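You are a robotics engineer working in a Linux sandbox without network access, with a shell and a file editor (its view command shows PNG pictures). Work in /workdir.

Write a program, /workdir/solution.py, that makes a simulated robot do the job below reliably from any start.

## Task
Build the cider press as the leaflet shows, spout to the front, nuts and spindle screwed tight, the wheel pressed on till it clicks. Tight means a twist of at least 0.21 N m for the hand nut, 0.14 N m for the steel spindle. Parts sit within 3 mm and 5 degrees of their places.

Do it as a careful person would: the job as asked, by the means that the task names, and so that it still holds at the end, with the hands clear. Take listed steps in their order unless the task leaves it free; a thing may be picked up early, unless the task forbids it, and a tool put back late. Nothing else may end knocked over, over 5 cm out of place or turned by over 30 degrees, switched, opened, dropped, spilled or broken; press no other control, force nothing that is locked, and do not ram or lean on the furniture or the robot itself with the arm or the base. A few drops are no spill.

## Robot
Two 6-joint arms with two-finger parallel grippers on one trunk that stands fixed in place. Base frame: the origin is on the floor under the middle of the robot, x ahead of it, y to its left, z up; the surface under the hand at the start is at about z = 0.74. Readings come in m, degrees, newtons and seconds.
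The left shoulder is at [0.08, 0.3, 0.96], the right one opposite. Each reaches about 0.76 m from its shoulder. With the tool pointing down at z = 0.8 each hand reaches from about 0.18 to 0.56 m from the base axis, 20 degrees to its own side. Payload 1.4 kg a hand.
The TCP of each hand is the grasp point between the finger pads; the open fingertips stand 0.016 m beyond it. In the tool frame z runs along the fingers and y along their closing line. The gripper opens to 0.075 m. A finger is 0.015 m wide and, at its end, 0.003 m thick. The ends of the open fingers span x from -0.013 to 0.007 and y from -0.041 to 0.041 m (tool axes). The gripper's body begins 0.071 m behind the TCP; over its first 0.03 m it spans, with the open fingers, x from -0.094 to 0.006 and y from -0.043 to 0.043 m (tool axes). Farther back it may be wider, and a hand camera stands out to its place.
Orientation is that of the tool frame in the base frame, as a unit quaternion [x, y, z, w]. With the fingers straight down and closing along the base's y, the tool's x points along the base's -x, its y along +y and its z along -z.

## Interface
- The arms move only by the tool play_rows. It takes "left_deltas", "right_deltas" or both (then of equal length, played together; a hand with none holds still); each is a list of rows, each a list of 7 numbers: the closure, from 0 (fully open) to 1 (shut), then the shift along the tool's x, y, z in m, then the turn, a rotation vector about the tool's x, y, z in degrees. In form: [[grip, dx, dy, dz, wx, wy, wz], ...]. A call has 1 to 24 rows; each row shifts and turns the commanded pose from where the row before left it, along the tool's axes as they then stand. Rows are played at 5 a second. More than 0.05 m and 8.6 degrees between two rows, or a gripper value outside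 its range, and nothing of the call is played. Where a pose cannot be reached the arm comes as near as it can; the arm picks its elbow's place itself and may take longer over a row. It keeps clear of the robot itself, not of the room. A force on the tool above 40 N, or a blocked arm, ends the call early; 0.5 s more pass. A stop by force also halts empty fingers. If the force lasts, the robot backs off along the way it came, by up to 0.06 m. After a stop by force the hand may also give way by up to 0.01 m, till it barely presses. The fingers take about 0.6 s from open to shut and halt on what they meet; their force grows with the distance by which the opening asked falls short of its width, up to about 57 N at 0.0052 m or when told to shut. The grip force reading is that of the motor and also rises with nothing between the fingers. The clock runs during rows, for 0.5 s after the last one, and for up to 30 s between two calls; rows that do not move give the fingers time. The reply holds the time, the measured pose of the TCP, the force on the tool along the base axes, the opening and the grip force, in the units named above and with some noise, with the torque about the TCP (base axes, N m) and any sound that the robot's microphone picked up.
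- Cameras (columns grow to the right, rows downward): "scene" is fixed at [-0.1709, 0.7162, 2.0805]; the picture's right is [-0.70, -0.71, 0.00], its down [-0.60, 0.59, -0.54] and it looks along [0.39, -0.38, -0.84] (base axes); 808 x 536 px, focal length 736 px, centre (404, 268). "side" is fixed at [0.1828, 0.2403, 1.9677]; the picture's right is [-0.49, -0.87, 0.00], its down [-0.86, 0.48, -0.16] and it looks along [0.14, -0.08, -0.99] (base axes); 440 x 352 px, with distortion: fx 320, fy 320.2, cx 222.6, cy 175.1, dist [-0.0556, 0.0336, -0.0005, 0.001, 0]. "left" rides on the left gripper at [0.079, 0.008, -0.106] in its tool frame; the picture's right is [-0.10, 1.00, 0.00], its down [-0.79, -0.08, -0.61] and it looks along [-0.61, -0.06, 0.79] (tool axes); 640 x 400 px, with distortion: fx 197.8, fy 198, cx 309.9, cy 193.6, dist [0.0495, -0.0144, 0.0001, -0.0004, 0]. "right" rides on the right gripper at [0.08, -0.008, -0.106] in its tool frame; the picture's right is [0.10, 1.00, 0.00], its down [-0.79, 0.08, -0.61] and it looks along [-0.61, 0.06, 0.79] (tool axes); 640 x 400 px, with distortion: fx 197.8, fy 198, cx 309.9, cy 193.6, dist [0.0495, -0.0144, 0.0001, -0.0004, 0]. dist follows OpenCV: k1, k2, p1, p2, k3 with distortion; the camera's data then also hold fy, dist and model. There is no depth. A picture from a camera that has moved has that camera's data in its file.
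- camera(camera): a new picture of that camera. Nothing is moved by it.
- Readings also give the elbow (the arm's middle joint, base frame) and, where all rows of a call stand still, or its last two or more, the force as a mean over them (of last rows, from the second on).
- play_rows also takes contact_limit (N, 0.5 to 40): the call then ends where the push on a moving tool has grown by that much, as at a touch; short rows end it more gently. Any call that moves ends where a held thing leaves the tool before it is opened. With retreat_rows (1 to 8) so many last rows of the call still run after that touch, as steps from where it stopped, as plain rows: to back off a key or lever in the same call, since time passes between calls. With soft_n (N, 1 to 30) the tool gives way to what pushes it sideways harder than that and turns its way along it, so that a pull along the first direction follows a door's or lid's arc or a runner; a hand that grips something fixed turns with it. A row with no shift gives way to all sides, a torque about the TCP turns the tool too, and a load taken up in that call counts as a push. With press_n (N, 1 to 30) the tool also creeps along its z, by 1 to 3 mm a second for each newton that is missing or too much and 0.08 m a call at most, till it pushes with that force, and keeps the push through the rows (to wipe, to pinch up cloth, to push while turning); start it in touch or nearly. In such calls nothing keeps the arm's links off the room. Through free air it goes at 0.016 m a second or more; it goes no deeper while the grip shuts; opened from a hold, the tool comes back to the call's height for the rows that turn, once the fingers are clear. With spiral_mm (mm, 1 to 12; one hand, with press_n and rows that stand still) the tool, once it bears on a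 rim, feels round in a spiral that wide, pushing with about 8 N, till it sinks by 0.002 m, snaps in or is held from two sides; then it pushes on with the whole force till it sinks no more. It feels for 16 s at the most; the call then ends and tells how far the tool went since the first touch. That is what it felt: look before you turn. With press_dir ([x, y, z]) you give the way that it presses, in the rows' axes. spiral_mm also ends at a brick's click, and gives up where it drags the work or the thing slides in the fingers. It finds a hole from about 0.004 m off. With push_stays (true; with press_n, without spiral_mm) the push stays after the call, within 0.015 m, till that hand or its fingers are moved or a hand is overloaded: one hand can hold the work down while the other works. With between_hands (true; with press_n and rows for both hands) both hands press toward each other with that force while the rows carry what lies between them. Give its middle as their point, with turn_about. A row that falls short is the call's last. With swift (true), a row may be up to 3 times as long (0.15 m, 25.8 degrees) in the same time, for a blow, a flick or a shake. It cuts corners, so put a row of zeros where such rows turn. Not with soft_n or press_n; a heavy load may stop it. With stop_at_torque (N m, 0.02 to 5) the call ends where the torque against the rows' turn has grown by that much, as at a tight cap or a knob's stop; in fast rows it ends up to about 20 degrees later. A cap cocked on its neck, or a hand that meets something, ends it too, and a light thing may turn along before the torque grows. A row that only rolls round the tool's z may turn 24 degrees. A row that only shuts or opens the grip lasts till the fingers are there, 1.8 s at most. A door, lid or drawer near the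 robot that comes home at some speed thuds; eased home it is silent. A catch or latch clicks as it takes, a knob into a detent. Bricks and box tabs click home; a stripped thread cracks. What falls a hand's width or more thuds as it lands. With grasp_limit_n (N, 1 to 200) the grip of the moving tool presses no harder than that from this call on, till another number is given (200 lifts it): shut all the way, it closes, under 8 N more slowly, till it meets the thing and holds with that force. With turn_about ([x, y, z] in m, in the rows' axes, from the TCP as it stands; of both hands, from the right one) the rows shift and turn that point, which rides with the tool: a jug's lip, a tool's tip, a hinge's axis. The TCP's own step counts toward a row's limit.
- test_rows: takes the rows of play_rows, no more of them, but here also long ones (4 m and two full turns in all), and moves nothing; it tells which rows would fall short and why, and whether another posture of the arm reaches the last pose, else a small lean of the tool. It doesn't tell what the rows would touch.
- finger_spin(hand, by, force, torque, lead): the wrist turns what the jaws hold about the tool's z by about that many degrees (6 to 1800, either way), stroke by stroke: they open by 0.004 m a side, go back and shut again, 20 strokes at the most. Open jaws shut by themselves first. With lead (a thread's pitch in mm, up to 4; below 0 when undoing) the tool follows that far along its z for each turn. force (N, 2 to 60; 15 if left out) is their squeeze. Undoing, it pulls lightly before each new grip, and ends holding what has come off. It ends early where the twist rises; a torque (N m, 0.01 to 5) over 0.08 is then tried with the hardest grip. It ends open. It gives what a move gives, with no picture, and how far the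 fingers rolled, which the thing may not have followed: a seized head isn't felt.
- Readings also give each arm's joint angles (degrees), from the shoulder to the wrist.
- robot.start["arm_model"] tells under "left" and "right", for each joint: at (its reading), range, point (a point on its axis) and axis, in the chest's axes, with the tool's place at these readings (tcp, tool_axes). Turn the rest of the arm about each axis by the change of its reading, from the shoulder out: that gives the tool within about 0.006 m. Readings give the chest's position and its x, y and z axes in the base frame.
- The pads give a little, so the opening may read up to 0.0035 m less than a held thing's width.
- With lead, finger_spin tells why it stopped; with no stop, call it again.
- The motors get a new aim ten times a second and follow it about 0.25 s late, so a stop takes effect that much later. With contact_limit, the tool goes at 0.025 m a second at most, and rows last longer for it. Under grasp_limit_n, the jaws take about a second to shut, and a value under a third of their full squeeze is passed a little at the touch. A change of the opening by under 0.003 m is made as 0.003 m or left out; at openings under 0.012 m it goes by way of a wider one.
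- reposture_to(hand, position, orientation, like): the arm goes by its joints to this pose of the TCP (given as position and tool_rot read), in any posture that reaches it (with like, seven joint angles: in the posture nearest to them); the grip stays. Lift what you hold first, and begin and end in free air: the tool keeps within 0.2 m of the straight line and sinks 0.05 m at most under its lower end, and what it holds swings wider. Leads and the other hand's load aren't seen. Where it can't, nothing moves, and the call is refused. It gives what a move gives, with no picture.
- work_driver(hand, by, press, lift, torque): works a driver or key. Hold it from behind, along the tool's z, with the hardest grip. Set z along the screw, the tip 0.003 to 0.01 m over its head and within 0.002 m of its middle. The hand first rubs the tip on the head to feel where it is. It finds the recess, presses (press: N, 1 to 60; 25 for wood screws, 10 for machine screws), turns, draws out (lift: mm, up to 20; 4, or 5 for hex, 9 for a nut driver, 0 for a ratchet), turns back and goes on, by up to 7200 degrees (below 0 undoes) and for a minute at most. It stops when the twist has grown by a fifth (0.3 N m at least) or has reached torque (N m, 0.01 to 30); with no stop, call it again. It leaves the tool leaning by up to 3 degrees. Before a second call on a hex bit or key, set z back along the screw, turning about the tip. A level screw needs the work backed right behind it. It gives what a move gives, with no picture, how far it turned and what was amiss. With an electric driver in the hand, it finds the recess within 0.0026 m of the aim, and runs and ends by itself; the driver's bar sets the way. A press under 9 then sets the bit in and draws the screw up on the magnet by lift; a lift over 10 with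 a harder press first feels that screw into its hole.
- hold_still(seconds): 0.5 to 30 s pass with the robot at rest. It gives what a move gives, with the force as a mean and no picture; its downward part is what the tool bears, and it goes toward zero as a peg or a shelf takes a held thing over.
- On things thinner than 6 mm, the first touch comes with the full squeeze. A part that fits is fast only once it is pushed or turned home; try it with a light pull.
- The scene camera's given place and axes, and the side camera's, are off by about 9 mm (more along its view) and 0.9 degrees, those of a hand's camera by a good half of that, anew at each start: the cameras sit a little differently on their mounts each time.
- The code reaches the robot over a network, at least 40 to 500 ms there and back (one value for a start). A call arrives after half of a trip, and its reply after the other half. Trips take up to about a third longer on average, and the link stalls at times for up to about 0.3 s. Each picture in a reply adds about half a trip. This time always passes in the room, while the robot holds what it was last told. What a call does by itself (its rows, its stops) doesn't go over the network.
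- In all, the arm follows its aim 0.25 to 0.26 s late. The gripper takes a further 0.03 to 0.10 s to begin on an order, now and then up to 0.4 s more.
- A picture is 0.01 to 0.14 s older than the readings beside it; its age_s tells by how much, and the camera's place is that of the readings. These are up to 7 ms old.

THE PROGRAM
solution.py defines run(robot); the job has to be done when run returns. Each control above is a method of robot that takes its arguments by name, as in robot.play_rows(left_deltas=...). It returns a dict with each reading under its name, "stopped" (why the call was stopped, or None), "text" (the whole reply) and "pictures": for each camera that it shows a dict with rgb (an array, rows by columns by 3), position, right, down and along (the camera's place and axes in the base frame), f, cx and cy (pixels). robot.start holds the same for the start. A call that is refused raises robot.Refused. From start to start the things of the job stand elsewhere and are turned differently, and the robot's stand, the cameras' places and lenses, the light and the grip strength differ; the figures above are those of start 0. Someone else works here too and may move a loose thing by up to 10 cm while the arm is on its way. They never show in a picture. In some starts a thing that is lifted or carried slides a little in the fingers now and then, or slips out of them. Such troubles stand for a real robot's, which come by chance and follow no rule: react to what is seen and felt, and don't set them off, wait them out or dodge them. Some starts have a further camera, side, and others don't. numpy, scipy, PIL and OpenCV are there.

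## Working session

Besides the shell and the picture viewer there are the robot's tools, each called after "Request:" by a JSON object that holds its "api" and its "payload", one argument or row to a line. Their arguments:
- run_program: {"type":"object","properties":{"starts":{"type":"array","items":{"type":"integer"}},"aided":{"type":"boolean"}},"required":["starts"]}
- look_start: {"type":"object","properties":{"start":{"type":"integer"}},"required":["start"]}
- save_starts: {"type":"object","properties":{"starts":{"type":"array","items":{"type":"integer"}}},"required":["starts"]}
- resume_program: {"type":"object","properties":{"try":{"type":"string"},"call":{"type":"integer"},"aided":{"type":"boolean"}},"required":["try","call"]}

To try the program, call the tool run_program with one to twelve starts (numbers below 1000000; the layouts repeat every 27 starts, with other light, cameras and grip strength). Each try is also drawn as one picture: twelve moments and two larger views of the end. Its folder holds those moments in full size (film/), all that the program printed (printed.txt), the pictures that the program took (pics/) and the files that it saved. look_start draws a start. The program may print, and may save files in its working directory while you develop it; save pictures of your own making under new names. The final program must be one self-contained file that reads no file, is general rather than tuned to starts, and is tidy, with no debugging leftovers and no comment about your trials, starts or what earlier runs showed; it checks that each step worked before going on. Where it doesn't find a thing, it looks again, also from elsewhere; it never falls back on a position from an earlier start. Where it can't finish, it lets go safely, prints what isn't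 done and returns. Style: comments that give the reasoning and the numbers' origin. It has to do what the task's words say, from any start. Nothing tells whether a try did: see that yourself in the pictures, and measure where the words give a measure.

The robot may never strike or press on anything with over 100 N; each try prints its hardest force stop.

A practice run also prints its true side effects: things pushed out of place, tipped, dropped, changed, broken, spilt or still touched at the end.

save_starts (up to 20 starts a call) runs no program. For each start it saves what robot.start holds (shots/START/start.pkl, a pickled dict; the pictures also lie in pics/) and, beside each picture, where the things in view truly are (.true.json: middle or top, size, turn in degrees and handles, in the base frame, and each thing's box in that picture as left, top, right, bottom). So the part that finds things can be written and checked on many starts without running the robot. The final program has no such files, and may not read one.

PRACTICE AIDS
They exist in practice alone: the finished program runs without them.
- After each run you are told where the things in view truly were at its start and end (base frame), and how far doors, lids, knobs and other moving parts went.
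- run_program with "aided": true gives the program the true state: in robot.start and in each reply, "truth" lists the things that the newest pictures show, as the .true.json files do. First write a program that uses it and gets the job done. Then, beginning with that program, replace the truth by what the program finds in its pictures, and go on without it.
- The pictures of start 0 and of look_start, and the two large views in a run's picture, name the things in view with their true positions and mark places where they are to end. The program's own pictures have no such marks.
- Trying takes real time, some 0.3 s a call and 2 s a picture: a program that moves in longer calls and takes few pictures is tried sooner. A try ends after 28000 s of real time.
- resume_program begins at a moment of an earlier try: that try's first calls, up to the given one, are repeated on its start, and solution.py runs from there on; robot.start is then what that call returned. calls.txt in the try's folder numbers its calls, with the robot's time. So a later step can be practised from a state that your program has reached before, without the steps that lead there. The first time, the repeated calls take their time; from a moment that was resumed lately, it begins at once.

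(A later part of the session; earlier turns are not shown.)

```bash
cd /workdir/dev/src; cat 60_world.py 65_search.py 70_routes.py
```

```text
# --------------------------------------------------------------------------------------
# What is believed about arms and things: one Kalman filter, fed with the edges in pictures.
# --------------------------------------------------------------------------------------

# How far a thing's pose may be off, as a step along and about upright axes through its middle.
SEEN_FROM_AFAR = (0.005, 0.005, 0.0001, 0.05, 0.05, 5)
ROLLING = (0.005, 0.005, 0.003, 8, 8, 8)
NUDGED = (0.002, 0.002, 0, 0, 0, 1.5)
SET_DOWN = (0.002, 0.002, 0.0001, 0.05, 0.05, 3)
CREEP = (0.0004, 0.0004, 0, 0, 0, 0.2)
ASKEW = (0.002, 0.002, 0.003, 2, 2, 2)
SEATED = (0.0006, 0.0006, 0.0004, 0.5, 0.5, 0.8)
# The same in the tool's axes: the pads set the closing line, the rest can slide and swing.
GRIPPED = np.array([0.001, 0.0003, 0.001, 0.6, 2.5, 0.6])
# What a single picture gets wrong about any shape, however many edge points it has.
FIT_ERROR = np.diag(np.array([0.00015, 0.00015, 0.00015, 0.08, 0.08, 0.08]) ** 2)


class Thing:
    """A thing with its pose, which is given in the tool's axes while an arm holds it."""

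    def __init__(self, kind, slot):
        self.kind, self.slot, self.pose, self.holder = kind, slot, None, None
        self.seated, self.lost = False, False
        # How many points of its outline the last picture should show, and the share that it did show.
        self.points, self.match = 0, 0.0
        # In how many pictures running it should have been plain to see, and was not.
        self.misses = 0
        # The share that bears its pose out.  Steel on the grey table shows the fewest edges.
        self.least = 0.35 if kind.shape.stuff[0] == STEEL else 0.45

    def place(self):
        return self.pose if self.holder is None else self.holder.tool() @ self.pose

    def middle(self):
        return apply(self.place(), self.kind.shape.middle)

    def confirmed(self):
        return self.points > 0 and self.match > self.least


class Shot:
    """A hand camera's picture with the robot as it stood."""

    def __init__(self, arm, other):
        self.arm, self.joints, self.width = arm, arm.joints, round(arm.width / MM)
        self.picture = Picture(arm.robot.camera(camera=arm.hand)["pictures"][arm.hand])
        self.other = other.outline()

    def aim(self):
        """Bring the picture's pose up to date with the calibration.  Returns the robot as a scene."""
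        self.picture.pose = self.arm.camera(self.joints)
        return [(hand_shape(self.width), self.arm.tool(self.joints))] + self.other


class World:
    def __init__(self, arms):
        self.arms, self.things, self.rng = arms, [], np.random.default_rng(0)
        self.slots = dict(zip(arms, np.arange(2 * len(ERROR_SPREAD)).reshape(2, -1)))
        self.cov = np.diag(np.tile(ERROR_SPREAD, 2) ** 2)
        self.last_joints = {arm: arm.joints for arm in arms}

    def other(self, arm):
        return self.arms[1 - self.arms.index(arm)]

    def all_of(self, kind):
        return [thing for thing in self.things if thing.kind is kind]

    def scene(self, without=()):
        return [(thing.kind.shape, thing.place()) for thing in self.things if thing not in without]

    def add(self, kind, pose, spread, on=None):
        self.things.append(Thing(kind, np.arange(6) + len(self.cov)))
        self.cov = np.pad(self.cov, (0, 6))
        self.put(self.things[-1], pose, spread, on=on)
        return self.things[-1]

    def put(self, thing, pose, spread, holder=None, on=None):
        """Start afresh with a thing's pose: lying, held by an arm, or sitting on another thing."""
        if thing.holder is not None:
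            thing.holder.held = None
        if holder is not None:
            holder.held = thing
        thing.pose, thing.holder = pose, holder
        carry, source = (np.zeros((6, 6)), thing) if on is None else (carry_step(inverse(pose) @ on.pose), on)
        self.cov[thing.slot] = carry @ self.cov[source.slot]
        self.cov[:, thing.slot] = self.cov[:, source.slot] @ carry.T
        self.loosen(thing, spread)

    def loosen(self, thing, spread, riders=()):
        """Allow for a thing having moved: a held one about the TCP, a lying one about its middle, with its riders."""
        about = np.eye(4) if thing.holder is not None else shift(*thing.middle())
        carry = np.vstack([carry_step(inverse(each.pose) @ about) * spread for each in (thing, *riders)])
        slots = np.concatenate([each.slot for each in (thing, *riders)])
        self.cov[np.ix_(slots, slots)] += carry @ carry.T

    def tie(self, thing, on, off, spread):
        """Take in that a thing sits on another, within `spread` of a place from which it seems to be `off`."""
        tie = np.zeros((6, len(self.cov)))
        tie[:, thing.slot], tie[:, on.slot] = np.eye(6), -carry_step(inverse(thing.pose) @ on.pose)
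        gain = self.cov @ tie.T @ np.linalg.inv(tie @ self.cov @ tie.T + np.diag(spread) ** 2)
        self._change(-gain @ off)
        self.cov -= gain @ tie @ self.cov

    def anchor(self, thing):
        """From now on measure all places from this fixed thing, since a common error of all does no harm."""
        tie = self.cov[:, thing.slot]
        self.cov -= tie @ np.linalg.solve(tie[thing.slot] + np.diag(np.repeat([1e-9, 1e-4], 3)), tie.T)

    def _forget(self, arm, errors, kept):
        slot = self.slots[arm][errors]
        arm.errors[errors] *= kept
        self.cov[slot] *= np.reshape(kept, (-1, 1))
        self.cov[:, slot] *= kept
        self.cov[slot, slot] += (1 - kept ** 2) * ERROR_SPREAD[errors] ** 2

    def _wander(self, arm, joints):
        """The unexplained rest of an arm's error is forgotten over about 15 degrees of travel, its play sooner."""
        turns = np.abs(joints - self.last_joints[arm])
        kept = np.exp(-(size(turns) + 0.3) / 15)
        self._forget(arm, WANDER, kept)
        self._forget(arm, LOOSE, 0.9 * kept * np.exp(-turns / 1.5))
        self.last_joints[arm] = joints

    def _drift(self, arm, place, joints):
        """How each error of an arm moves its tool or camera, as steps in the base frame."""
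        nudges = np.vstack([0 * ERROR_SPREAD, np.diag(ERROR_SPREAD * 0.01)])
        poses = place(np.tile(joints, (len(nudges), 1)), arm.errors + nudges)
        drift = np.zeros((6, len(self.cov)))
        drift[:, self.slots[arm]] = to_step(poses[1:] @ inverse(poses[0])).T / (ERROR_SPREAD * 0.01)
        return drift

    def _ties(self, shot):
        """For each thing, and last for the fingers: how the filter's numbers move it against the camera."""
        camera = self._drift(shot.arm, shot.arm.camera, shot.joints)
        tools = {arm: self._drift(arm, arm.tool, shot.joints if arm is shot.arm else arm.joints) for arm in self.arms}
        ties = []
        for thing in self.things:
            ties.append(carry_step(inverse(thing.place())) @ (tools.get(thing.holder, 0) - camera))
            ties[-1][:, thing.slot] += np.eye(6)
        return ties + [carry_step(inverse(shot.arm.tool(shot.joints))) @ (tools[shot.arm] - camera)]

    def _change(self, change):
        for arm in self.arms:
            arm.errors = arm.errors + change[self.slots[arm]]
        for thing in self.things:
            thing.pose = thing.pose @ from_step(change[thing.slot])

    def steer(self, shot, base):
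        """Match the base's plate by its colour while an arm is still too far off for edges.

        Poses are drawn from what the filter allows, then again and again from round the best of them.
        Returns whether wood was found within the plate's outline and none beside it.
        """
        picture, robot = shot.picture, shot.aim()
        picture.balance(robot)
        wood = (2 * stuff_layers(picture)[WOOD] - 1) * picture.uncovered(robot)
        view, points, signs = inverse(picture.pose) @ base.pose, [], []
        for inward in (-25, -12, -4, 4, 12, 40):
            corners = oblong(inward - PLATE[0], PLATE[0] - inward, inward - PLATE[1], PLATE[1] - inward) * MM
            for one, other in zip(corners, np.roll(corners, 1, 0)):
                # A side that faces the camera ends at the table, the others at the plate's top.
                height = PLATE_TOP * MM * ((inverse(view)[:2, 3] - one) @ (one + other) < 0)
                points += [(*point, height) for point in np.linspace(one, other, 8, endpoint=False)]
                signs += [np.sign(inward)] * 8
        tie = self._ties(shot)[self.things.index(base)]
        allowed = tie @ self.cov @ tie.T
        best = self.rng.multivariate_normal(np.zeros(6), allowed, 100)
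        for _ in range(12):
            steps = self.rng.multivariate_normal(best.mean(0), 1.7 * np.cov(best.T), 1000)
            pixels = picture.pixels(apply(view @ from_step(steps), points))
            shown = picture.sample(pixels, wood) * picture.inside(pixels) * signs
            score = shown.mean(1) - 0.004 * (steps @ np.linalg.inv(allowed) * steps).sum(1)
            best = steps[np.argsort(-score)[:80]]
        if score.max() < 0.55:
            return False
        rough = 2 * np.cov(best.T) + np.diag(np.array([0.001, 0.001, 0.001, 0.3, 0.3, 0.3]) ** 2)
        self._change(self.cov @ tie.T @ np.linalg.solve(allowed + rough, best.mean(0)))
        return True

    def _match(self, shot, index, tie, wider=1):
        allowed = wider ** 2 * (1.5 * tie @ self.cov @ tie.T + 4 * FIT_ERROR)
        return Match(shot.picture, self.scene() + shot.aim(), index, allowed, self.rng)

    def _correct(self, tie, match, error):
        eased = np.linalg.inv(np.eye(6) + match.firm @ error)
        gain = self.cov @ tie.T @ np.linalg.inv(np.eye(6) + eased @ match.firm @ tie @ self.cov @ tie.T) @ eased
        self._change(gain @ match.pull)
        self.cov -= gain @ match.firm @ tie @ self.cov
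        self.cov = (self.cov + self.cov.T) / 2

    def absorb(self, shot, only=None):
        """Correct arms and things by a picture, the plainest first.  What it does not bear out is left as it is."""
        arm, other = shot.arm, self.other(shot.arm)
        self._wander(arm, shot.joints)
        self._wander(other, other.joints)
        shot.picture.balance(self.scene() + shot.aim())
        ties = self._ties(shot)
        fingers = self._match(shot, len(self.things), ties[-1])
        if fingers.share > 0.6 and only is None:
            self._correct(ties[-1], fingers, 9 * FIT_ERROR)
        sizes = [thing.kind.shape.radius / size(thing.middle() - shot.picture.pose[:3, 3]) for thing in self.things]
        for index in sorted(range(len(sizes)), key=lambda k: -sizes[k] * self.things[k].least ** 6):
            thing = self.things[index]
            if only not in (None, thing):
                continue
            if sizes[index] < 0.05:
                thing.points = 0
                continue
            match = self._match(shot, index, ties[index])
            if match.points > 30 and match.share < 0.8 and (thing.kind is BASE or thing.holder is arm):
                # The base cannot move, so the arm has; a held part may have slid in the fingers.
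                again = self._match(shot, index, ties[index], 3)
                if again.share > max(match.share + 0.15, 0.7):
                    match = again
                    if thing.kind is BASE:
                        self.cov[self.slots[arm][-12:], self.slots[arm][-12:]] += 4 * ERROR_SPREAD[-12:] ** 2
                    else:
                        self.loosen(thing, 2 * GRIPPED)
            thing.points, thing.match = match.points, match.share
            if thing.confirmed():
                self._correct(ties[index], match, FIT_ERROR)
                thing.misses = 0
            elif match.points > 50 and match.share < 0.3:
                thing.misses += 1
        shot.aim()

    def look(self, arm):
        shot = Shot(arm, self.other(arm))
        self.absorb(shot)
        return shot
# --------------------------------------------------------------------------------------
# Finding things anywhere on the table, from pictures laid out as if seen from above.
# --------------------------------------------------------------------------------------

CELL = 0.003
# A chart reaches this far beyond where things are sought: half the beam and its surroundings.
RIM = 0.165


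def pattern(shape, rest):
    """Points to know a lying shape by: on its upper edges (with their directions), within it, and beside it."""
    corners = apply(rest, shape.corners)
    x, y = np.meshgrid(*(np.arange(corners[:, k].min() - 0.012, corners[:, k].max() + 0.012, 0.0015) for k in (0, 1)),
                       indexing="ij")
    above = shift(z=TABLE_Z + 4)
    rays = unit(np.stack([x, y, np.full(x.shape, -4.0)], -1).reshape(-1, 3))
    depth = first_hits(above, rays, [(shape, moved(rest, TABLE_Z * UP))])[0]
    height = np.maximum(4 + depth * rays[:, 2], 0).reshape(x.shape).astype(np.float32)
    top = cv2.dilate(height, np.ones((3, 3)))
    slope = [cv2.GaussianBlur(part, (0, 0), 1) for part in np.gradient(height)]
    brink = (top - height > 0.0035) & (np.hypot(*slope) > 0.0005)
    beside = (cv2.dilate(height, np.ones((13, 13))) > 0.002) & (cv2.dilate(height, np.ones((7, 7))) < 0.002)
    rng = np.random.default_rng(0)

    def some(mask, count, *columns):
        return rng.permutation(np.stack([column[mask] for column in columns], 1))[:count]

    within = rng.permutation(apply(rest, shape.cloud))[:20]
    return (some(brink, 130, x, y, top, np.degrees(np.arctan2(slope[1], slope[0]))),
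            np.vstack([some(cv2.erode(height, np.ones((3, 3))) > 0.002, 40, x, y, height), within]),
            some(beside, 50, x, y, np.minimum(cv2.dilate(height, np.ones((13, 13))), 0.03) / 2))


class Chart:
    """A stretch of table as several pictures show it, at any height.  Known things are left blank."""

    def __init__(self, shots, known, middle, half):
        self.x, self.y = (np.arange(middle[k] - half[k] - RIM, middle[k] + half[k] + RIM, CELL) for k in (0, 1))
        self.sources, self.levels = [], {}
        for shot in shots:
            layers = {HIDDEN: shot.picture.uncovered(known + shot.aim()), **stuff_layers(shot.picture)}
            self.sources.append((shot.picture, layers))

    def level(self, stuff, height):
        """At this height: how much each cell looks like the stuff, and the edges there as a doubled angle."""
        height = round(height / 0.005) * 0.005 if height < 0.035 else round(height / 0.015) * 0.015
        if (stuff, height) not in self.levels:
            sums, total = 0, 0.15
            x, y = np.meshgrid(self.x[::4], self.y[::4], indexing="ij")
            for picture, layers in self.sources:
                seen = apply(inverse(picture.pose), np.stack([x, y, np.full(x.shape, TABLE_Z + height)], -1))
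                coarse = np.dstack([picture.pixels(seen), (0.3 / size(seen)) ** 3 * (seen[..., 2] > 0.05)])
                fine = cv2.warpAffine(coarse.astype(np.float32), np.eye(2, 3) * 4, (len(self.y), len(self.x)))
                weight = fine[..., 2] * picture.inside(fine[..., :2]) * picture.sample(fine[..., :2], layers[HIDDEN])
                look = picture.sample(fine[..., :2], layers[stuff])
                along_x, along_y = (cv2.Sobel(look, -1, k, 1 - k) / 4 for k in (0, 1))
                square = along_x ** 2 + along_y ** 2
                edges = np.stack([along_x ** 2 - along_y ** 2, 2 * along_x * along_y]) / (square + 0.08)
                sums = sums + weight * np.vstack([[square / (square + 0.15) if stuff == STEEL else look], edges])
                total = total + weight
            self.levels[stuff, height] = sums / total
        return self.levels[stuff, height]

    def scores(self, shape, rest, yaws):
        """For each yaw, how well a shape that lies in this way matches with its origin at each cell."""
        brink, within, beside = pattern(shape, rest)
        rim = int(RIM / CELL)
        for yaw in yaws:
            score = 0
            for points, share in ((brink, None), (within, 1), (beside, -1)):
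                for point, (i, j) in zip(points, np.round(apply(turn_z(yaw), points[:, :3])[:, :2] / CELL).astype(int)):
                    layers = self.level(shape.stuff[0], point[2])[:, rim + i:i - rim, rim + j:j - rim]
                    if share is None:
                        angle = np.radians(2 * (point[3] + yaw))
                        score += layers[1] * float(np.cos(angle) / len(points))
                        score += layers[2] * float(np.sin(angle) / len(points))
                    else:
                        score += layers[0] * (share / len(points))
            yield score

    def best(self, kind, taken=()):
        """Score and pose of the best match for a kind of thing, off the places that others take up."""
        rim = int(RIM / CELL)
        cells = np.stack(np.meshgrid(self.x[rim:-rim], self.y[rim:-rim], TABLE_Z, indexing="ij"), -1)[:, :, 0]
        barred = np.zeros(cells.shape[:2], np.float32)
        for shape, pose in taken:
            barred += (np.abs(apply(inverse(pose), cells) - shape.middle) < 0.7 * shape.half)[..., :2].all(-1) \
                * (size(cells - apply(pose, shape.middle)) < shape.radius + 0.03)
        sought, best = BOWL if kind is PAN else kind, (-np.inf,)
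        for rest in kind.rests:
            period = 360 / sought.turns if rest[2, 2] > 0.99 else 360
            # From one yaw to the next the thing's far end moves by about three cells.
            count = 1 if period <= 360 / ROUND else int(np.ceil(period * kind.shape.radius / 0.5))
            yaws = np.arange(count) * period / count
            for yaw, score in zip(yaws, self.scores(sought.shape, rest, yaws)):
                cell = np.unravel_index((score - barred).argmax(), score.shape)
                best = max(best, ((score - barred)[cell], yaw, cell, rest), key=lambda match: match[0])
        score, yaw, cell, rest = best
        if kind is PAN:
            # The spout is too small a part of the pan to be matched with the rest.
            yaws = np.arange(0, 360, 3)
            yaw = yaws[np.argmax([spout[cell] for spout in self.scores(SPOUT, rest, yaws)])]
        return score, moved(turn_z(yaw) @ rest, cells[cell])
# --------------------------------------------------------------------------------------
# Keeping clear: of the table, the things, the other arm and the robot's own stand.
# --------------------------------------------------------------------------------------

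STAND_FRONT = 0.13


def clearance(arm, joints, opening, scene, extra=0.0, carried=None):
    """For each posture the least free room, as a share of the room wanted there; under 0 is a collision.

    The room wanted grows from 1.5 mm at the fingertips, which the camera watches, to 9 mm at the rest of
    the arm, and is at least `extra`.  `carried` is a shape with its pose in the tool's axes.
    """
    fingers = finger_points(round(opening / MM))
    cloud = np.zeros((0, 3)) if carried is None else apply(carried[1], carried[0].cloud)
    radii = np.r_[BALLS[:, 4] * MM, fingers[:, 3], np.zeros(len(cloud))]
    wanted = np.r_[np.full(len(BALLS), 9 * MM), 1.5 * MM + 1.2 * fingers[:, 3], np.full(len(cloud), 2 * MM)]
    on_hand = np.r_[BALLS[:, 0] == 6, np.ones(len(radii) - len(BALLS), bool)]
    shares = []
    for chunk in np.array_split(np.arange(len(joints)), 1 + len(joints) // 120):
        links = arm.links(joints[chunk])
        points = np.concatenate([balls_at(links), apply(links[-1], np.vstack([fingers[:, :3], cloud]))], 1)
        room = np.maximum(wanted, np.broadcast_to(extra, len(joints))[chunk, None])
        gaps = np.where(on_hand, np.minimum(points[..., 2] - arm.floor, points[..., 0] - STAND_FRONT), 1)
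        for upper in np.flatnonzero(BALLS[:, 0] == 1):
            gaps = np.minimum(gaps, np.where(on_hand, size(points - points[:, [upper]]) - radii[upper], 1))
        flat, within = points.reshape(-1, 3), (radii + 2.5 * room).ravel()
        for shape, pose in scene:
            close = np.flatnonzero(((flat - apply(pose, shape.middle)) ** 2).sum(1) < (shape.radius + within) ** 2)
            if len(close):
                found = shape.distances(apply(inverse(pose), flat[close]), within[close])
                gaps.ravel()[close] = np.minimum(gaps.ravel()[close], found)
        shares.append(np.minimum((gaps - radii) / room, 2.5).min(1))
    return np.concatenate(shares)


def leaning(place, heading, tilt, roll=0.0):
    """A tool that leans from straight down toward a heading; with roll 0 its camera is underneath."""
    return moved(turn_z(heading) @ turn_y(180 - tilt) @ turn_z(roll), place)


def heading_to(hand, place):
    return np.degrees(np.arctan2(*(place - shoulder(hand)[:3, 3])[..., 1::-1].T))


def travel(one, other):
    """Rough measure of the way between two postures, in tens of degrees of a large joint."""
    return size((one - other) * [1, 1, 1, 0.5, 0.5, 0.35]) / 10


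def route(arm, goal, scene, opening, spare, rng):
    """Postures that lead to the goal with some room to spare, less only near the two ends.  None if there are none."""
    carried = arm.cargo()
    ends = np.array([arm.joints, goal])
    tools = arm.tool(ends)
    least = np.minimum(clearance(arm, ends, opening, scene, carried=carried) - 0.1, 0.9)

    def is_free(one, other):
        joints = np.linspace(one, other, 4 + int(7 * travel(one, other)))
        steps = to_step((inverse(tools)[:, None] @ arm.tool(joints)).reshape(-1, 4, 4))
        away = (size(steps[:, :3]) + 0.002 * size(steps[:, 3:])).reshape(2, -1)
        needed = np.minimum(least[:, None] + 15 * np.maximum(away - 0.02, 0), 0.9).min(0)
        extra = spare * np.minimum(away.min(0) / 0.06, 1)
        return all((clearance(arm, joints[k::3], opening, scene, extra[k::3], carried) > needed[k::3]).all()
                   for k in range(3))

    stops = []
    for tool in tools:
        inward = -unit((tool[:3, 3] - shoulder(arm.hand)[:3, 3]) * [1, 1, 0])
        for way in (inward, -tool[:3, 2], np.array([-1.0, 0, 0])):
            stops += [moved(tool, up * UP + back * way) for up, back in
                      ((0.05, 0), (0.13, 0), (0.02, 0.07), (0.07, 0.06), (0.16, 0.08), (0.04, 0.16), (0.22, 0.15))
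                      if back or way is inward]
        stops += [moved(tool, 0.035 * turn_z(heading)[:3, 0] + 0.008 * UP) for heading in range(0, 360, 45)]
    blend = ends[0] + rng.random((30, 1)) * (ends[1] - ends[0])
    raised = blend + rng.normal([0, -22, 8, 0, 0, 0], [8, 14, 18, 18, 12, 12], (30, 6))
    nodes = np.vstack([arm.joints_to(np.array(stops)), raised])
    nodes = nodes[np.isfinite(strain(nodes))]
    nodes = np.vstack([ends, nodes[clearance(arm, nodes, opening, scene, spare / 2, carried) > 0.9]])
    # Shortest way first; a leg is checked only when it is about to be used.
    queue, before = [(0.0, 0.0, 0, 0)], {}
    for _ in range(1500):
        if not queue:
            break
        _, cost, node, last = heapq.heappop(queue)
        if node in before or (node and not is_free(nodes[last], nodes[node])):
            continue
        before[node] = last
        if node == 1:
            path = [1]
            while before[path[-1]]:
                path.append(before[path[-1]])
            return nodes[path[::-1]]
        for k in set(range(len(nodes))) - set(before):
            further = cost + travel(nodes[node], nodes[k]) + 0.5
            heapq.heappush(queue, (further + 2 * travel(nodes[k], goal), further, k, node))
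    return None


def viewpoint(arm, target, distance, scene, rng, unlike=(), extra=0.025):
    """A free posture from which the camera sees the target unhidden, unlike the given postures if it can be."""
    count = 500
    # The fingers hide the lower half of the picture; its free part lies round this ray in the tool's axes.
    rays = unit(np.c_[np.full(count, -0.2), rng.uniform(-0.35, 0.35, count), np.ones(count)])
    ahead = arm.mount[:3, 3] + rays * distance * rng.uniform(0.85, 1.2, (count, 1))
    tools = leaning(target, heading_to(arm.hand, target) + rng.uniform(-70, 70, count), rng.uniform(-15, 65, count),
                    rng.uniform(-95, 95, count)) @ shift(*-ahead.T)
    joints = arm.joints_to(tools)
    cost = strain(joints) + 0.1 * travel(joints, arm.joints) + 0.02 * lean_of(tools @ turn_x(180))
    for seen in unlike:
        cost = cost + 4 * np.exp(-travel(joints, seen) / 3)
    best = np.argsort(cost)[:min(np.isfinite(cost).sum(), 120)]
    if len(best):
        for k in best[clearance(arm, joints[best], WIDEST, scene, extra, arm.cargo()) > 1]:
            eye = arm.camera(joints[k])[:3, 3]
            sight = target - eye
            if first_hits(shift(*eye), unit(sight)[None], scene)[0][0] > size(sight) - 0.03:
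                return joints[k]
    return None
```

```bash
cd /workdir/dev/src; cat 75_holds.py 80_survey.py
```

```text
# --------------------------------------------------------------------------------------
# Choosing how to hold a part.  Upright the tool reaches only 0.49 m, so it has to lean, and it
# can lean only about the closing line.  A hold must suit both ends of the part's way.
# --------------------------------------------------------------------------------------

# A hand comes in along its fingers from this far.
STANDOFF = 0.04
# A part is carried to this far above where it meets its seat.
ABOVE = 0.012
# Above this cost a way is cramped enough to be worth setting the part down for another hold.
AWKWARD = 7.0


@functools.cache
def holds_of(kind):
    """Every way to hold a kind of part: the grip of each, and the tool's pose in the part's frame."""
    turns = (turn_y(np.arange(0, 360, 3))[:, None] @ turn_z(np.array([0, 180]))).reshape(-1, 4, 4)
    return np.repeat(kind.grips, len(turns)), np.concatenate([grip.pose @ turns @ shift(z=-grip.depth) for grip in kind.grips])


def lean_cost(tools):
    """The more a tool leans, the longer is the lever of a downward push on its soft wrist."""
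    return 0.3 * (lean_of(tools @ turn_x(180)) / 45) ** 2


def effort(arm, kind, tools, grips, pose, rise, scene, enough=0.55):
    """Cost of each tool pose at a part that has this pose: coming in, backing off, and lifting by `rise`."""
    cost = lean_cost(tools) + [grip.cost / 2 for grip in grips]
    hardest, least = np.zeros(len(tools)), np.full(len(tools), np.inf)
    for back, up in ((0, 0), (STANDOFF, 0), (0, rise), (STANDOFF / 2, 0), (0, rise / 2)):
        left = np.flatnonzero(np.isfinite(hardest) & (least > enough))
        if not len(left):
            break
        joints = arm.joints_to(moved(tools[left] @ shift(z=-back), up * UP))
        hardest[left] = np.maximum(hardest[left], strain(joints))
        for grip in set(grips[left]):
            own = np.isfinite(hardest[left]) & (grips[left] == grip)
            if own.any():
                room = clearance(arm, joints[own], grip.width if up else grip.opening,
                                 scene + [(kind.shape, pose)] * (not up))
                least[left[own]] = np.minimum(least[left[own]], room)
    return np.where(least > enough, cost + hardest + 2 * np.maximum(1.6 - least, 0) ** 2, np.inf)


class Site:
    """A pose at which an arm takes or leaves a part, with the cost and the part's best turn for each hold."""

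    def __init__(self, arm, kind, pose, rise, scene, chosen=None, turns=None):
        grips, holds = holds_of(kind)
        self.arm, self.pose, self.rise = arm, pose, rise
        tools = (pose @ (kind.alike if turns is None else turns))[:, None] @ holds
        # The calibration shifts the joints by a few degrees at most, so the plain model can sort out the rest.
        plain = joints_for(arm.hand, tools)
        worth = ((plain > LOW - 2) & (plain < HIGH + 2)).all(-1) & (plain[..., 2] > STRAIGHT + 0.1)
        turn, hold = np.nonzero(worth if chosen is None else worth & chosen)
        self.costs = np.full(worth.shape, np.inf)
        self.costs[turn, hold] = effort(arm, kind, tools[turn, hold], grips[hold], pose, rise, scene)
        self.cost, self.turn = self.costs.min(0), self.costs.argmin(0)


class InHand:
    """Stands in for the site at which to take a part that is held already."""

    def __init__(self, thing):
        self.arm, kind = thing.holder, thing.kind
        steps = to_step((thing.pose @ kind.alike[:, None] @ holds_of(kind)[1]).reshape(-1, 4, 4))
        off = (size(steps[:, :3]) + 0.002 * size(steps[:, 3:])).reshape(kind.turns, -1).min(0)
        self.cost = np.where(off == off.min(), 0, np.inf)
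# --------------------------------------------------------------------------------------
# Getting about, and getting to know the table.
# --------------------------------------------------------------------------------------

# High up and out to its own side, an arm is in nobody's way or view.
PARKED = {hand: np.array([52 * side, -8, 85, 55, 0, 0]) for hand, side in SIDE.items()}


def missing(thing):
    thing.lost = True
    return Trouble(f"the {thing.kind.name} is not where it was")


class Bench:
    def __init__(self, robot):
        self.arms = [Arm(robot, hand) for hand in SIDE]
        self.world = World(self.arms)
        self.rng = np.random.default_rng(0)
        # All that is taken for granted of the base: it stands somewhere within reach, about square to the robot.
        self.base = self.world.add(BASE, shift(0.57, 0.05, TABLE_Z), (0.08, 0.14, 0.0001, 0.01, 0.01, 8))

    def look(self, arm):
        return self.world.look(arm)

    def obstacles(self, arm, without=()):
        return self.world.scene([arm.held, *without]) + self.world.other(arm).outline()

    def go(self, arm, joints, opening=None):
        """Go to a posture by a free way, and the more slowly the narrower that is."""
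        arm.pin()
        opening = arm.opening if opening is None else opening
        width = max(opening, arm.width) if arm.held is None else arm.width
        for spare, pace in ((0.015, 1.0), (0.008, 0.6), (0.004, 0.35)):
            stops = route(arm, joints, self.obstacles(arm), width, spare, self.rng)
            if stops is not None:
                return arm.follow(stops, pace * (1.0 if arm.held is None else 0.7), opening=opening)
        raise Trouble(f"no free way was found for the {arm.hand} arm")

    def is_parked(self, arm):
        return travel(arm.joints, PARKED[arm.hand]) < 0.5

    def park(self, arm):
        if not self.is_parked(arm):
            self.go(arm, PARKED[arm.hand])

    def view(self, arm, target, distance, unlike=()):
        """A picture of a place, or None if this arm cannot see it."""
        for farther in (1, 1.2, 1.45):
            joints = viewpoint(arm, np.asarray(target), distance * farther, self.obstacles(arm), self.rng, unlike)
            if joints is not None:
                self.go(arm, joints, WIDEST if arm.held is None else None)
                return Shot(arm, self.world.other(arm))
        return None

    def get_clear(self, arm):
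        """After a mishap: open an empty hand and draw it back, then go straight up till there is room."""
        arm.pin(arm.read)
        tool = arm.tool()
        if arm.held is None and arm.opening == 0:
            arm.set_fingers(arm.width + 0.012)
        if arm.held is None and np.isfinite(strain(arm.joints_to(tool @ shift(z=-STANDOFF)))):
            arm.follow(arm.line(tool := tool @ shift(z=-STANDOFF)), 0.3)
        heights = np.arange(0.03, 0.14, 0.01)
        joints = arm.joints_to(moved(tool, heights[:, None] * UP))
        room = clearance(arm, joints, arm.width, self.obstacles(arm), 0.01, arm.cargo())
        room = np.where(np.isfinite(strain(joints)), np.minimum(room, 1), -np.inf)
        if np.isfinite(room.max()):
            arm.follow(arm.line(arm.tool(joints[room.argmax()])), 0.2, free=False)

    def views_of(self, target, distance, seen):
        """Pictures of a place from ever new sides, by the nearer arm if it can.  `seen` gathers them."""
        for arm in sorted(self.arms, key=lambda arm: size(target - shoulder(arm.hand)[:3, 3]) + (arm.held is not None)):
            for _ in range(3):
                if size(target - shoulder(arm.hand)[:3, 3]) > 0.85 + distance / 2:
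                    break
                self.park(self.world.other(arm))
                shot = self.view(arm, target, distance, [shot.joints for shot in seen if shot.arm is arm])
                if shot is None:
                    break
                self.world.absorb(shot)
                seen.append(shot)
                yield shot

    def confirm(self, thing, seen):
        """Whether one of two close pictures clearly shows a thing where it is thought to be."""
        views = self.views_of(thing.middle(), 0.18 + 0.6 * thing.kind.shape.radius, seen)
        return any(thing.points > 20 and thing.match > thing.least + 0.2 for _ in itertools.islice(views, 2))

    def find(self, thing):
        """Look for a thing: where it was, then round that place, then all over the table."""
        kind, before, last, shots, wrong = thing.kind, thing.pose, thing.middle(), [], []
        self.world.loosen(thing, NUDGED)
        found = self.confirm(thing, shots)
        for middle, half in ((last, (0.14, 0.14)), (last, (0.2, 0.2)), self.whole_table()):
            if found:
                break
            thing.seated = False
            if middle is last:
                list(itertools.islice(self.views_of(last * [1, 1, 0] + TABLE_Z * UP, 0.2 + half[0], shots), 2))
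            else:
                shots += [shot for arm in self.arms for shot in self.look_over(arm)]
            chart = Chart(shots, self.world.scene([thing]), middle, half)
            for _ in range(3):
                score, pose = chart.best(kind, self.world.scene([thing]) + wrong)
                self.world.put(thing, pose, ROLLING if kind is SPINDLE else SEEN_FROM_AFAR)
                for shot in shots[-6:]:
                    self.world.absorb(shot, thing)
                found = self.confirm(thing, shots)
                self.report("find %s %.2f %s %s" % (kind.name, score, thing.middle().round(3), found), thing, None, self.arms[0])
                if found:
                    break
                wrong.append((kind.shape, pose))
        if not found:
            self.world.put(thing, before, ASKEW)
            raise Trouble(f"the {kind.name} was not found")
        thing.lost, thing.misses = False, 0

    def calibrate(self, arm):
        """Learn an arm's errors from the fixed base, seen in postures as unlike as can be."""
        # The base is still bare, so a picture counts only if it shows nearly all the edges that it should.
        shots, good, usual, self.base.least = [], 0, self.base.least, 0.72
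        for _ in range(14):
            target = self.base.pose[:3, 3] + self.rng.normal(0, 0.03 if good else 0.06, 3) * [1, 1, 0]
            shot = self.view(arm, target, 0.43 if good < 2 else 0.38, [shot.joints for shot in shots])
            if shot is not None:
                shots.append(shot)
                if good >= 3 or self.world.steer(shot, self.base):
                    self.world.absorb(shot)
                    good += self.base.confirmed()
            if good == 5:
                self.base.least = usual
                return shots
        raise Trouble(f"the {arm.hand} camera did not find the base")

    def whole_table(self):
        """Middle and half sizes of the stretch of table round the base that an arm could reach."""
        return self.base.pose[:3, 3] - (0.03, 0, 0), (0.26, 0.64)

    def look_over(self, arm):
        """Pictures of the arm's own half of the table, each so far ahead of the base and to the side of it."""
        shots = []
        self.park(self.world.other(arm))
        for ahead, aside in ((-0.17, 0.05), (-0.13, 0.27), (0.1, 0.25), (0.05, 0.47), (-0.13, 0.47)):
            shot = self.view(arm, self.base.pose[:3, 3] + [ahead, aside * SIDE[arm.hand], 0], 0.37)
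            if shot is not None:
                self.world.absorb(shot)
                shots.append(shot)
        return shots

    def add(self, kind, pose):
        if kind is FULL_RACK:
            rack = self.world.add(RACK, pose, SEEN_FROM_AFAR)
            for slot in RACK_SLOTS:
                self.world.add(STAVE, pose @ shift(*slot[:3, 3] * MM), SEATED, on=rack)
        else:
            self.world.add(kind, pose, ROLLING if kind is SPINDLE else SEEN_FROM_AFAR)

    def table_outline(self):
        """What is surely table: all that lies between the things.  The spindle may have rolled over the edge."""
        corners = [apply(thing.pose, thing.kind.shape.corners) for thing in self.world.things if thing.kind is not SPINDLE]
        return ConvexHull(np.vstack(corners)[:, :2]).equations

    def survey(self):
        shots = []
        for arm in self.arms:
            # Back and up is free: the arm came from there, and the rods stand farther out.
            arm.pin(moved(arm.read, (-0.04, 0, 0.11)))
        for arm in self.arms:
            self.park(self.world.other(arm))
            shots += self.calibrate(arm) + self.look_over(arm)
        self.world.anchor(self.base)
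        # Steel is grey like the table and known only by edges, so it is sought when the rest can be left out.
        for kinds in ((FULL_RACK, BEAM, HOOP, RING, RAM, WHEEL, CUP, NUT, NUT), (PAN,), (SPINDLE,)):
            chart, first = Chart(shots, self.world.scene(), *self.whole_table()), len(self.world.things)
            for kind in kinds:
                self.add(kind, chart.best(kind, self.world.scene())[1])
            borne_out = np.zeros(len(self.world.things))
            for shot in shots:
                self.world.absorb(shot)
                borne_out += [thing.points > 20 and thing.match > thing.least + 0.2 for thing in self.world.things]
            for thing, count in list(zip(self.world.things, borne_out))[first:]:
                thing.lost = count < 2 and thing.kind.grips and thing.kind is not STAVE
        for thing in self.world.things:
            thing.misses = 0
        for arm in self.arms:
            arm.floor = TABLE_Z
        self.table = self.table_outline()
```

```bash
cd /workdir/dev/src; cat 85_handling.py 88_screwing.py
```

```text
# --------------------------------------------------------------------------------------
# Taking parts and setting them into their seats.
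# --------------------------------------------------------------------------------------

# The narrowest lead-ins take about a millimetre.
AIM = 0.0008


class Seat:
    """A part's place on another thing, in mm.

    The two first meet when the part is `entry` over that place.  From `free` over it the part is guided
    well enough to slide home by its weight.  There it can shift by `play` and lean by `sway` degrees.
    A part that `spins` fits in any turn.
    """

    def __init__(self, kind, on, pose, entry, free=0, play=0.4, sway=0.3, spins=False, thread=None):
        self.kind, self.on, self.relative = kind, on, moved(pose, pose[:3, 3] * (MM - 1))
        self.entry, self.free, self.play, self.sway = entry * MM, free * MM, play * MM, sway
        self.spins, self.thread = spins, thread
        self.turns = turn_z(np.arange(ROUND) * 360 / ROUND) if spins else kind.alike
        self.rise = self.entry - self.free + ABOVE
        # The part that is meant for it, and the turn in which that goes in.
        self.thing, self.turn = None, np.eye(4)
        self.done, self.failures = False, 0

    def pose(self, height=0.0):
        return moved(self.on.pose @ self.relative @ self.turn, height * UP)

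    def site(self, arm, scene):
        return Site(arm, self.kind, self.pose(self.free), self.rise, scene, None, self.turns)

    def misfit(self, thing):
        """The step from the seat to the thing, in the turn in which it is nearest."""
        steps = to_step(inverse(self.pose() @ self.turns) @ thing.place())
        return steps[size(steps[:, 3:]).argmin()]

    def has(self, thing):
        """Whether a thing has passed the seat's mouth."""
        off = self.misfit(thing)
        return off[2] < (self.free + min(self.entry, 0.016)) / 2 and size(off[:2]) < 0.004 + self.play \
            and size(off[3:5]) < 12

    def fits(self, thing):
        """Whether a thing is home, as far as a picture tells: to about 2 mm and 2.5 degrees."""
        off = self.misfit(thing)
        return self.has(thing) and off[2] < 0.0022 and size(off[3:5]) < 2.5 + 1.5 * self.sway


class Handler(Bench):
    def look_at_held(self, thing, slide=1.0):
        """See how a thing sits between the fingers.  It may have slid, so the search widens till it is found."""
        self.world.loosen(thing, slide * GRIPPED)
        shot = self.look(thing.holder)
        for wider in (3, 6):
            if thing.points > 20 and thing.match < thing.least + 0.15:
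                self.world.loosen(thing, wider * GRIPPED)
                self.world.absorb(shot, thing)
        if thing.holder.is_empty():
            raise Trouble(f"the {thing.kind.name} has slipped out of the fingers")

    def reach_for(self, thing, arm, grip, hold):
        """Bring the open fingers round a thing, looking on the way.  `hold` is the tool's pose in its frame."""

        def tool(back):
            return thing.place() @ hold @ shift(z=-back)

        if thing.holder is None:
            self.park(self.world.other(arm))
        self.go(arm, arm.joints_to(tool(STANDOFF)), grip.opening)
        if thing.holder is None and not thing.seated:
            self.world.loosen(thing, NUDGED)
        for back in (STANDOFF, 0.02, 0):
            if back < STANDOFF:
                arm.follow(arm.line(tool(back)), 0.5)
                arm.settle(tool(back), 0.0012)
            self.look(arm)
            if not thing.confirmed() and (back == STANDOFF or thing.points > 30):
                raise missing(thing)
        arm.settle(tool(0), AIM)
        arm.grip = grip

    def shut_on(self, thing, arm, force=200):
        arm.set_fingers(0, grasp_limit_n=force)
        if arm.is_empty() or not -0.0045 < arm.width - arm.grip.width < 0.0035:
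            thing.lost = thing.holder is None
            raise Trouble(f"the fingers closed to {arm.width / MM:.0f} mm on the {thing.kind.name}")

    def take(self, thing, site, hold):
        """Grip a thing in the given way, lift it, and see how it sits between the fingers."""
        arm, giver, kind = site.arm, thing.holder, thing.kind
        if giver is arm:
            return
        grips, holds = holds_of(kind)
        grip, turn = grips[hold], kind.alike[site.turn[hold]]
        self.reach_for(thing, arm, grip, turn @ holds[hold])
        self.shut_on(thing, arm)
        # The pads bring the gripped faces square to the closing line and to its middle.
        faces = inverse(arm.tool()) @ thing.place() @ turn @ grip.pose
        square = from_step(np.r_[0, 0, 0, np.degrees(np.cross(faces[:3, 1], [0, np.sign(faces[1, 1]), 0]))])
        faces = moved(square @ moved(faces, -faces[:3, 3]), faces[:3, 3] * [1, 0, 1])
        self.world.put(thing, faces @ inverse(turn @ grip.pose), GRIPPED, holder=arm)
        thing.seated = False
        if giver is None:
            arm.follow(arm.line(moved(arm.tool(), site.rise * UP)), 0.3, free=False)
        else:
            self.back_off(giver)
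        self.look_at_held(thing, 0)

    def back_off(self, arm):
        arm.set_fingers(arm.grip.opening)
        arm.follow(arm.line(arm.tool() @ shift(z=-STANDOFF)), 0.5)

    def carry_to(self, thing, seat):
        """Carry a held thing to above its seat, in the best of the turns in which it fits there."""
        arm, kind = thing.holder, thing.kind
        tools = seat.pose(seat.free) @ seat.turns @ inverse(thing.pose)
        self.park(self.world.other(arm))
        costs = effort(arm, kind, tools, np.repeat(arm.grip, len(tools)), seat.pose(seat.free), seat.rise,
                       self.obstacles(arm), 0.1)
        if not np.isfinite(costs.min()):
            raise Trouble(f"the {kind.name} cannot be brought to its place as it is held")
        seat.turn = seat.turn @ seat.turns[costs.argmin()]
        self.go(arm, arm.joints_to(moved(tools[costs.argmin()], seat.rise * UP)))

    def hover(self, thing, entry):
        """Bring a held thing to where the shoulder alone will lower it to this pose, till a picture shows it there."""
        arm = thing.holder
        for attempt in range(6):
            self.look_at_held(thing, attempt == 0)
            foot = thing.pose[:3, 3]
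            tool = arm.raised(entry() @ inverse(thing.pose), foot, 0.0055)
            if not arm.settle(tool, AIM * (1 + 0.15 * attempt), foot, 0.0022):
                return

    def enter(self, thing, seat):
        """One try to lower a held thing into its seat."""
        arm = thing.holder

        def way(side, aside, lean, height):
            return seat.pose(height) @ shift(side * aside) @ turn_y(side * lean)

        # The ends of a slot have no lead-in.  So a stave goes in by one corner and then slides to that end:
        # the far one, where the wrist's give takes it anyway, unless leaning that way overstretches the arm.
        side = np.sign((thing.place()[:3, 3] - arm.links()[3][:3, 3]) @ seat.pose()[:3, 0]) * (thing.kind is STAVE)
        side = min((side, -side), key=lambda choice: (choice != side) * 0.6 + strain(
            arm.joints_to(way(choice, -0.002, 2.5, seat.entry + 0.005) @ inverse(thing.pose))))
        self.hover(thing, lambda: way(side, -0.002, 2.5, seat.entry - 0.001))
        self.report("hover", thing, seat)
        dip = seat.pose(seat.entry - 0.001)[2, 3] - thing.place()[2, 3]
        stops = [arm.raised(arm.tool(), thing.pose[:3, 3], dip)]
        stops += [way(side, 0.0007, 2, seat.entry - 0.004) @ inverse(thing.pose)] * abs(int(side))
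        stops += [seat.pose(seat.free) @ inverse(thing.pose)]
        for start, stop in zip([arm.tool()] + stops, stops):
            # A joint that is turned back at once overshoots, so the way goes on from where the thing has got to.
            if arm.tool()[2, 3] > stop[2, 3] - 0.002:
                arm.follow(arm.line(stop, start), 0.08 + 2 * size((stop - start)[:3, 3]), free=False)
            self.report("down", thing, seat)

    def is_in(self, thing, seat):
        """Look whether a held thing has passed the mouth of its seat.  Touching the pan may have shifted that."""
        if seat.on.kind in (PAN, RING):
            pan, *riders = [each for kind in (PAN, RING, STAVE) for each in self.world.all_of(kind) if each.seated]
            self.world.loosen(pan, CREEP, riders)
        self.look_at_held(thing, 0.5)
        self.report("look", thing, seat)
        return seat.has(thing)

    def coax(self, thing):
        """Rub a thing that has caught round in a widening spiral with a light push, so that it finds its way in."""
        arm, turns = thing.holder, np.linspace(0, 1, 21)[1:]
        radii = 0.0022 * np.minimum(np.minimum(2.5 * turns, 1), 8 * (1 - turns))
        tools = moved(arm.tool(), turn_z(900 * turns)[:, :3, 0] * radii[:, None] - 0.003 * turns[:, None] * UP)
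        arm.follow(arm.joints_to(tools), 0.05, free=False, press=1.5)
        arm.push([0.7, 0])

    def insert(self, thing, seat):
        """Get a held thing into its seat.  Where it catches, coax it; failing that, lift it and aim anew."""
        arm = thing.holder
        for _ in range(6):
            self.enter(thing, seat)
            if self.is_in(thing, seat):
                return
            self.coax(thing)
            if self.is_in(thing, seat):
                return
            rise = max(seat.entry + 0.007 - seat.misfit(thing)[2], 0.004)
            arm.follow(arm.line(moved(arm.tool(), rise * UP)), 0.15, free=False)
            arm.pin()
        raise Trouble(f"the {thing.kind.name} did not go into its seat")

    def off_axis(self, pose):
        return (pose - self.base.pose)[:3, 3] * [1, 1, 0]

    def centre(self, thing, seat):
        """Bring a held thing onto the axis of the press, within the play of its seat, just short of resting there."""
        arm = thing.holder
        for attempt in range(5):
            off = seat.misfit(thing)
            if size(self.off_axis(thing.place())) < 0.0007 + 0.00015 * attempt and off[2] < seat.free + 0.002:
                return
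            home = thing.place() @ inverse(from_step(off))
            goal = moved(home, seat.free * UP - self.off_axis(home))
            arm.settle(goal @ inverse(thing.pose), 0.0005, thing.pose[:3, 3], 0.0015, 2, free=False)
            self.is_in(thing, seat)

    def press_home(self, thing):
        """Push ever harder till a click is heard.  Push fits take up to 25 N, and the joints' friction about 5."""
        arm = thing.holder
        joints, force = arm.joints, 0
        while not any(sound in arm.sounds for sound in ("snap", "click")) and force < 36:
            force += 4
            arm.push([force - 2, force, force], joints=joints)
            self.report("press %d" % force, thing, None)
        arm.push([*np.linspace(force, 0, 6), 0], joints=joints)
        if not any(sound in arm.sounds for sound in ("snap", "click")):
            raise Trouble(f"the {thing.kind.name} did not click")

    def let_go(self, thing, seat):
        """Open the hand, draw it back, and see that the thing sits as it should."""
        arm = thing.holder
        # Like turns cannot be told apart, so the part's frame may as well be that of its seat.
        seat.turn = seat.turn @ turn_z(yaw_of(inverse(seat.pose()) @ thing.place())) if seat.spins else np.eye(4)
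        self.world.put(thing, seat.pose(), ASKEW, on=seat.on)
        self.back_off(arm)
        for _ in itertools.chain([self.look(arm)], itertools.islice(self.views_of(thing.middle(), 0.25, []), 3)):
            self.report("left", thing, seat, arm)
            if thing.confirmed() and seat.fits(thing):
                play, twist = seat.play + 0.0002, 90 if seat.spins else 1.5
                self.world.tie(thing, seat.on, seat.misfit(thing), (play, play, 0.0005, seat.sway, seat.sway, twist))
                thing.seated = True
                return
            self.world.loosen(thing, ASKEW)
        raise Trouble(f"the {thing.kind.name} sits askew") if thing.confirmed() else missing(thing)
# --------------------------------------------------------------------------------------
# Screwing.  An upright tool does not reach the threads, so the leaning hand swings round them.
# --------------------------------------------------------------------------------------

# A grip of 25 N slips at about 0.5 N m, so a stroke that runs into the seat does no harm.
RUNNING_GRIP = 25
# How far a part on its thread may be off what a stroke should have made of it.
STROKE = (0.0001, 0.0001, 0.0004, 0.1, 0.1, 3)


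class Thread:
    """Pitch, and height on the base at which the part comes to bear, in mm; the twist that is asked for in N m."""

    def __init__(self, pitch, home, tight):
        self.pitch, self.home = pitch * MM, home * MM
        # The joints' friction alone reads as up to 0.1 N m, and the twist should hold with half to spare.
        self.reading = 1.5 * tight + 0.12


class Screwer(Fetcher):
    def best_stroke(self, thing, travel, whim):
        """The arm, hold and length for strokes that can go on till the part has sunk by `travel`."""
        kind, (grips, holds), strokes = thing.kind, holds_of(thing.kind), []
        for arm in self.arms:
            site = Site(arm, kind, moved(thing.pose, -travel * UP), travel, self.world.scene([thing]), grips == grips[0])
            costs = site.costs + self.rng.uniform(0, whim, site.costs.shape)
            # A stroke ends on a like turn of the part, so that the next grip meets two flats again.
            for count in range(1, 1 + kind.turns * 135 // 360):
                costs = np.maximum(site.costs, np.roll(costs, 1, 0))
                turn, hold = np.unravel_index(costs.argmin(), costs.shape)
                length = count * 360 / kind.turns
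                strokes.append((costs.min() + 200 / length, arm, kind.alike[turn] @ holds[hold], length))
        cost, arm, hold, length = min(strokes, key=lambda stroke: stroke[0])
        if not np.isfinite(cost):
            raise Trouble(f"no hand can turn the {kind.name}")
        return arm, hold, length

    def screw(self, thing, thread, whim):
        """Turn a part down its thread, and on till it is tight."""

        def to_go():
            return (inverse(self.base.pose) @ thing.pose)[2, 3] - thread.home

        def arc(start, end):
            yaws = np.linspace(start, end, 2 + int(abs(end - start) / 7))[1:]
            return arm.joints_to(thing.pose @ turn_z(-yaws) @ shift(z=-thread.pitch * yaws / 360 * (end > start)) @ hold)

        arm, hold, length = self.best_stroke(thing, max(to_go(), 0.001), whim)
        self.reach_for(thing, arm, thing.kind.grips[0], hold)
        lead = thread.pitch * length / 360
        self.report("strokes %s %d tilt %d" % (arm.hand, length, lean_of(hold @ turn_x(180))), thing, None, arm)
        for stroke in range(int(max(to_go(), 0) / lead + 900 / length)):
            # A picture tells the height to about 0.5 mm.  Near the seat the twist is felt every few degrees.
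            near, turned, twist = to_go() < lead + 0.0006, 0, 0
            self.shut_on(thing, arm, 200 if near else RUNNING_GRIP)
            while turned < length and twist < thread.reading:
                further = min(turned + (length if not near else 10 if twist < 0.1 else 5), length)
                arm.follow(arc(turned, further), free=False, press=1.5 * (stroke < 3))
                turned, twist = further, arm.reply[arm.hand + "_torque"][2]
                self.report("turn %d %.1f %.2f %.1f" % (stroke, turned, twist, to_go() / MM), thing, None, arm)
            if twist >= thread.reading:
                arm.push([0, 0])
                thing.pose = thing.pose @ turn_z(-turned) @ shift(z=-thread.pitch * turned / 360)
                self.back_off(arm)
                self.world.loosen(thing, STROKE)
                self.look(arm)
                if to_go() > 0.002:
                    raise Trouble(f"the {thing.kind.name} sticks {to_go() / MM:.0f} mm above its seat")
                return
            arm.set_fingers(arm.grip.opening)
            thing.pose = thing.pose @ shift(z=-lead)
            arm.follow(arc(length, 0))
            self.world.loosen(thing, STROKE)
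            self.look(arm)
        raise Trouble(f"the {thing.kind.name} did not get tight")
```

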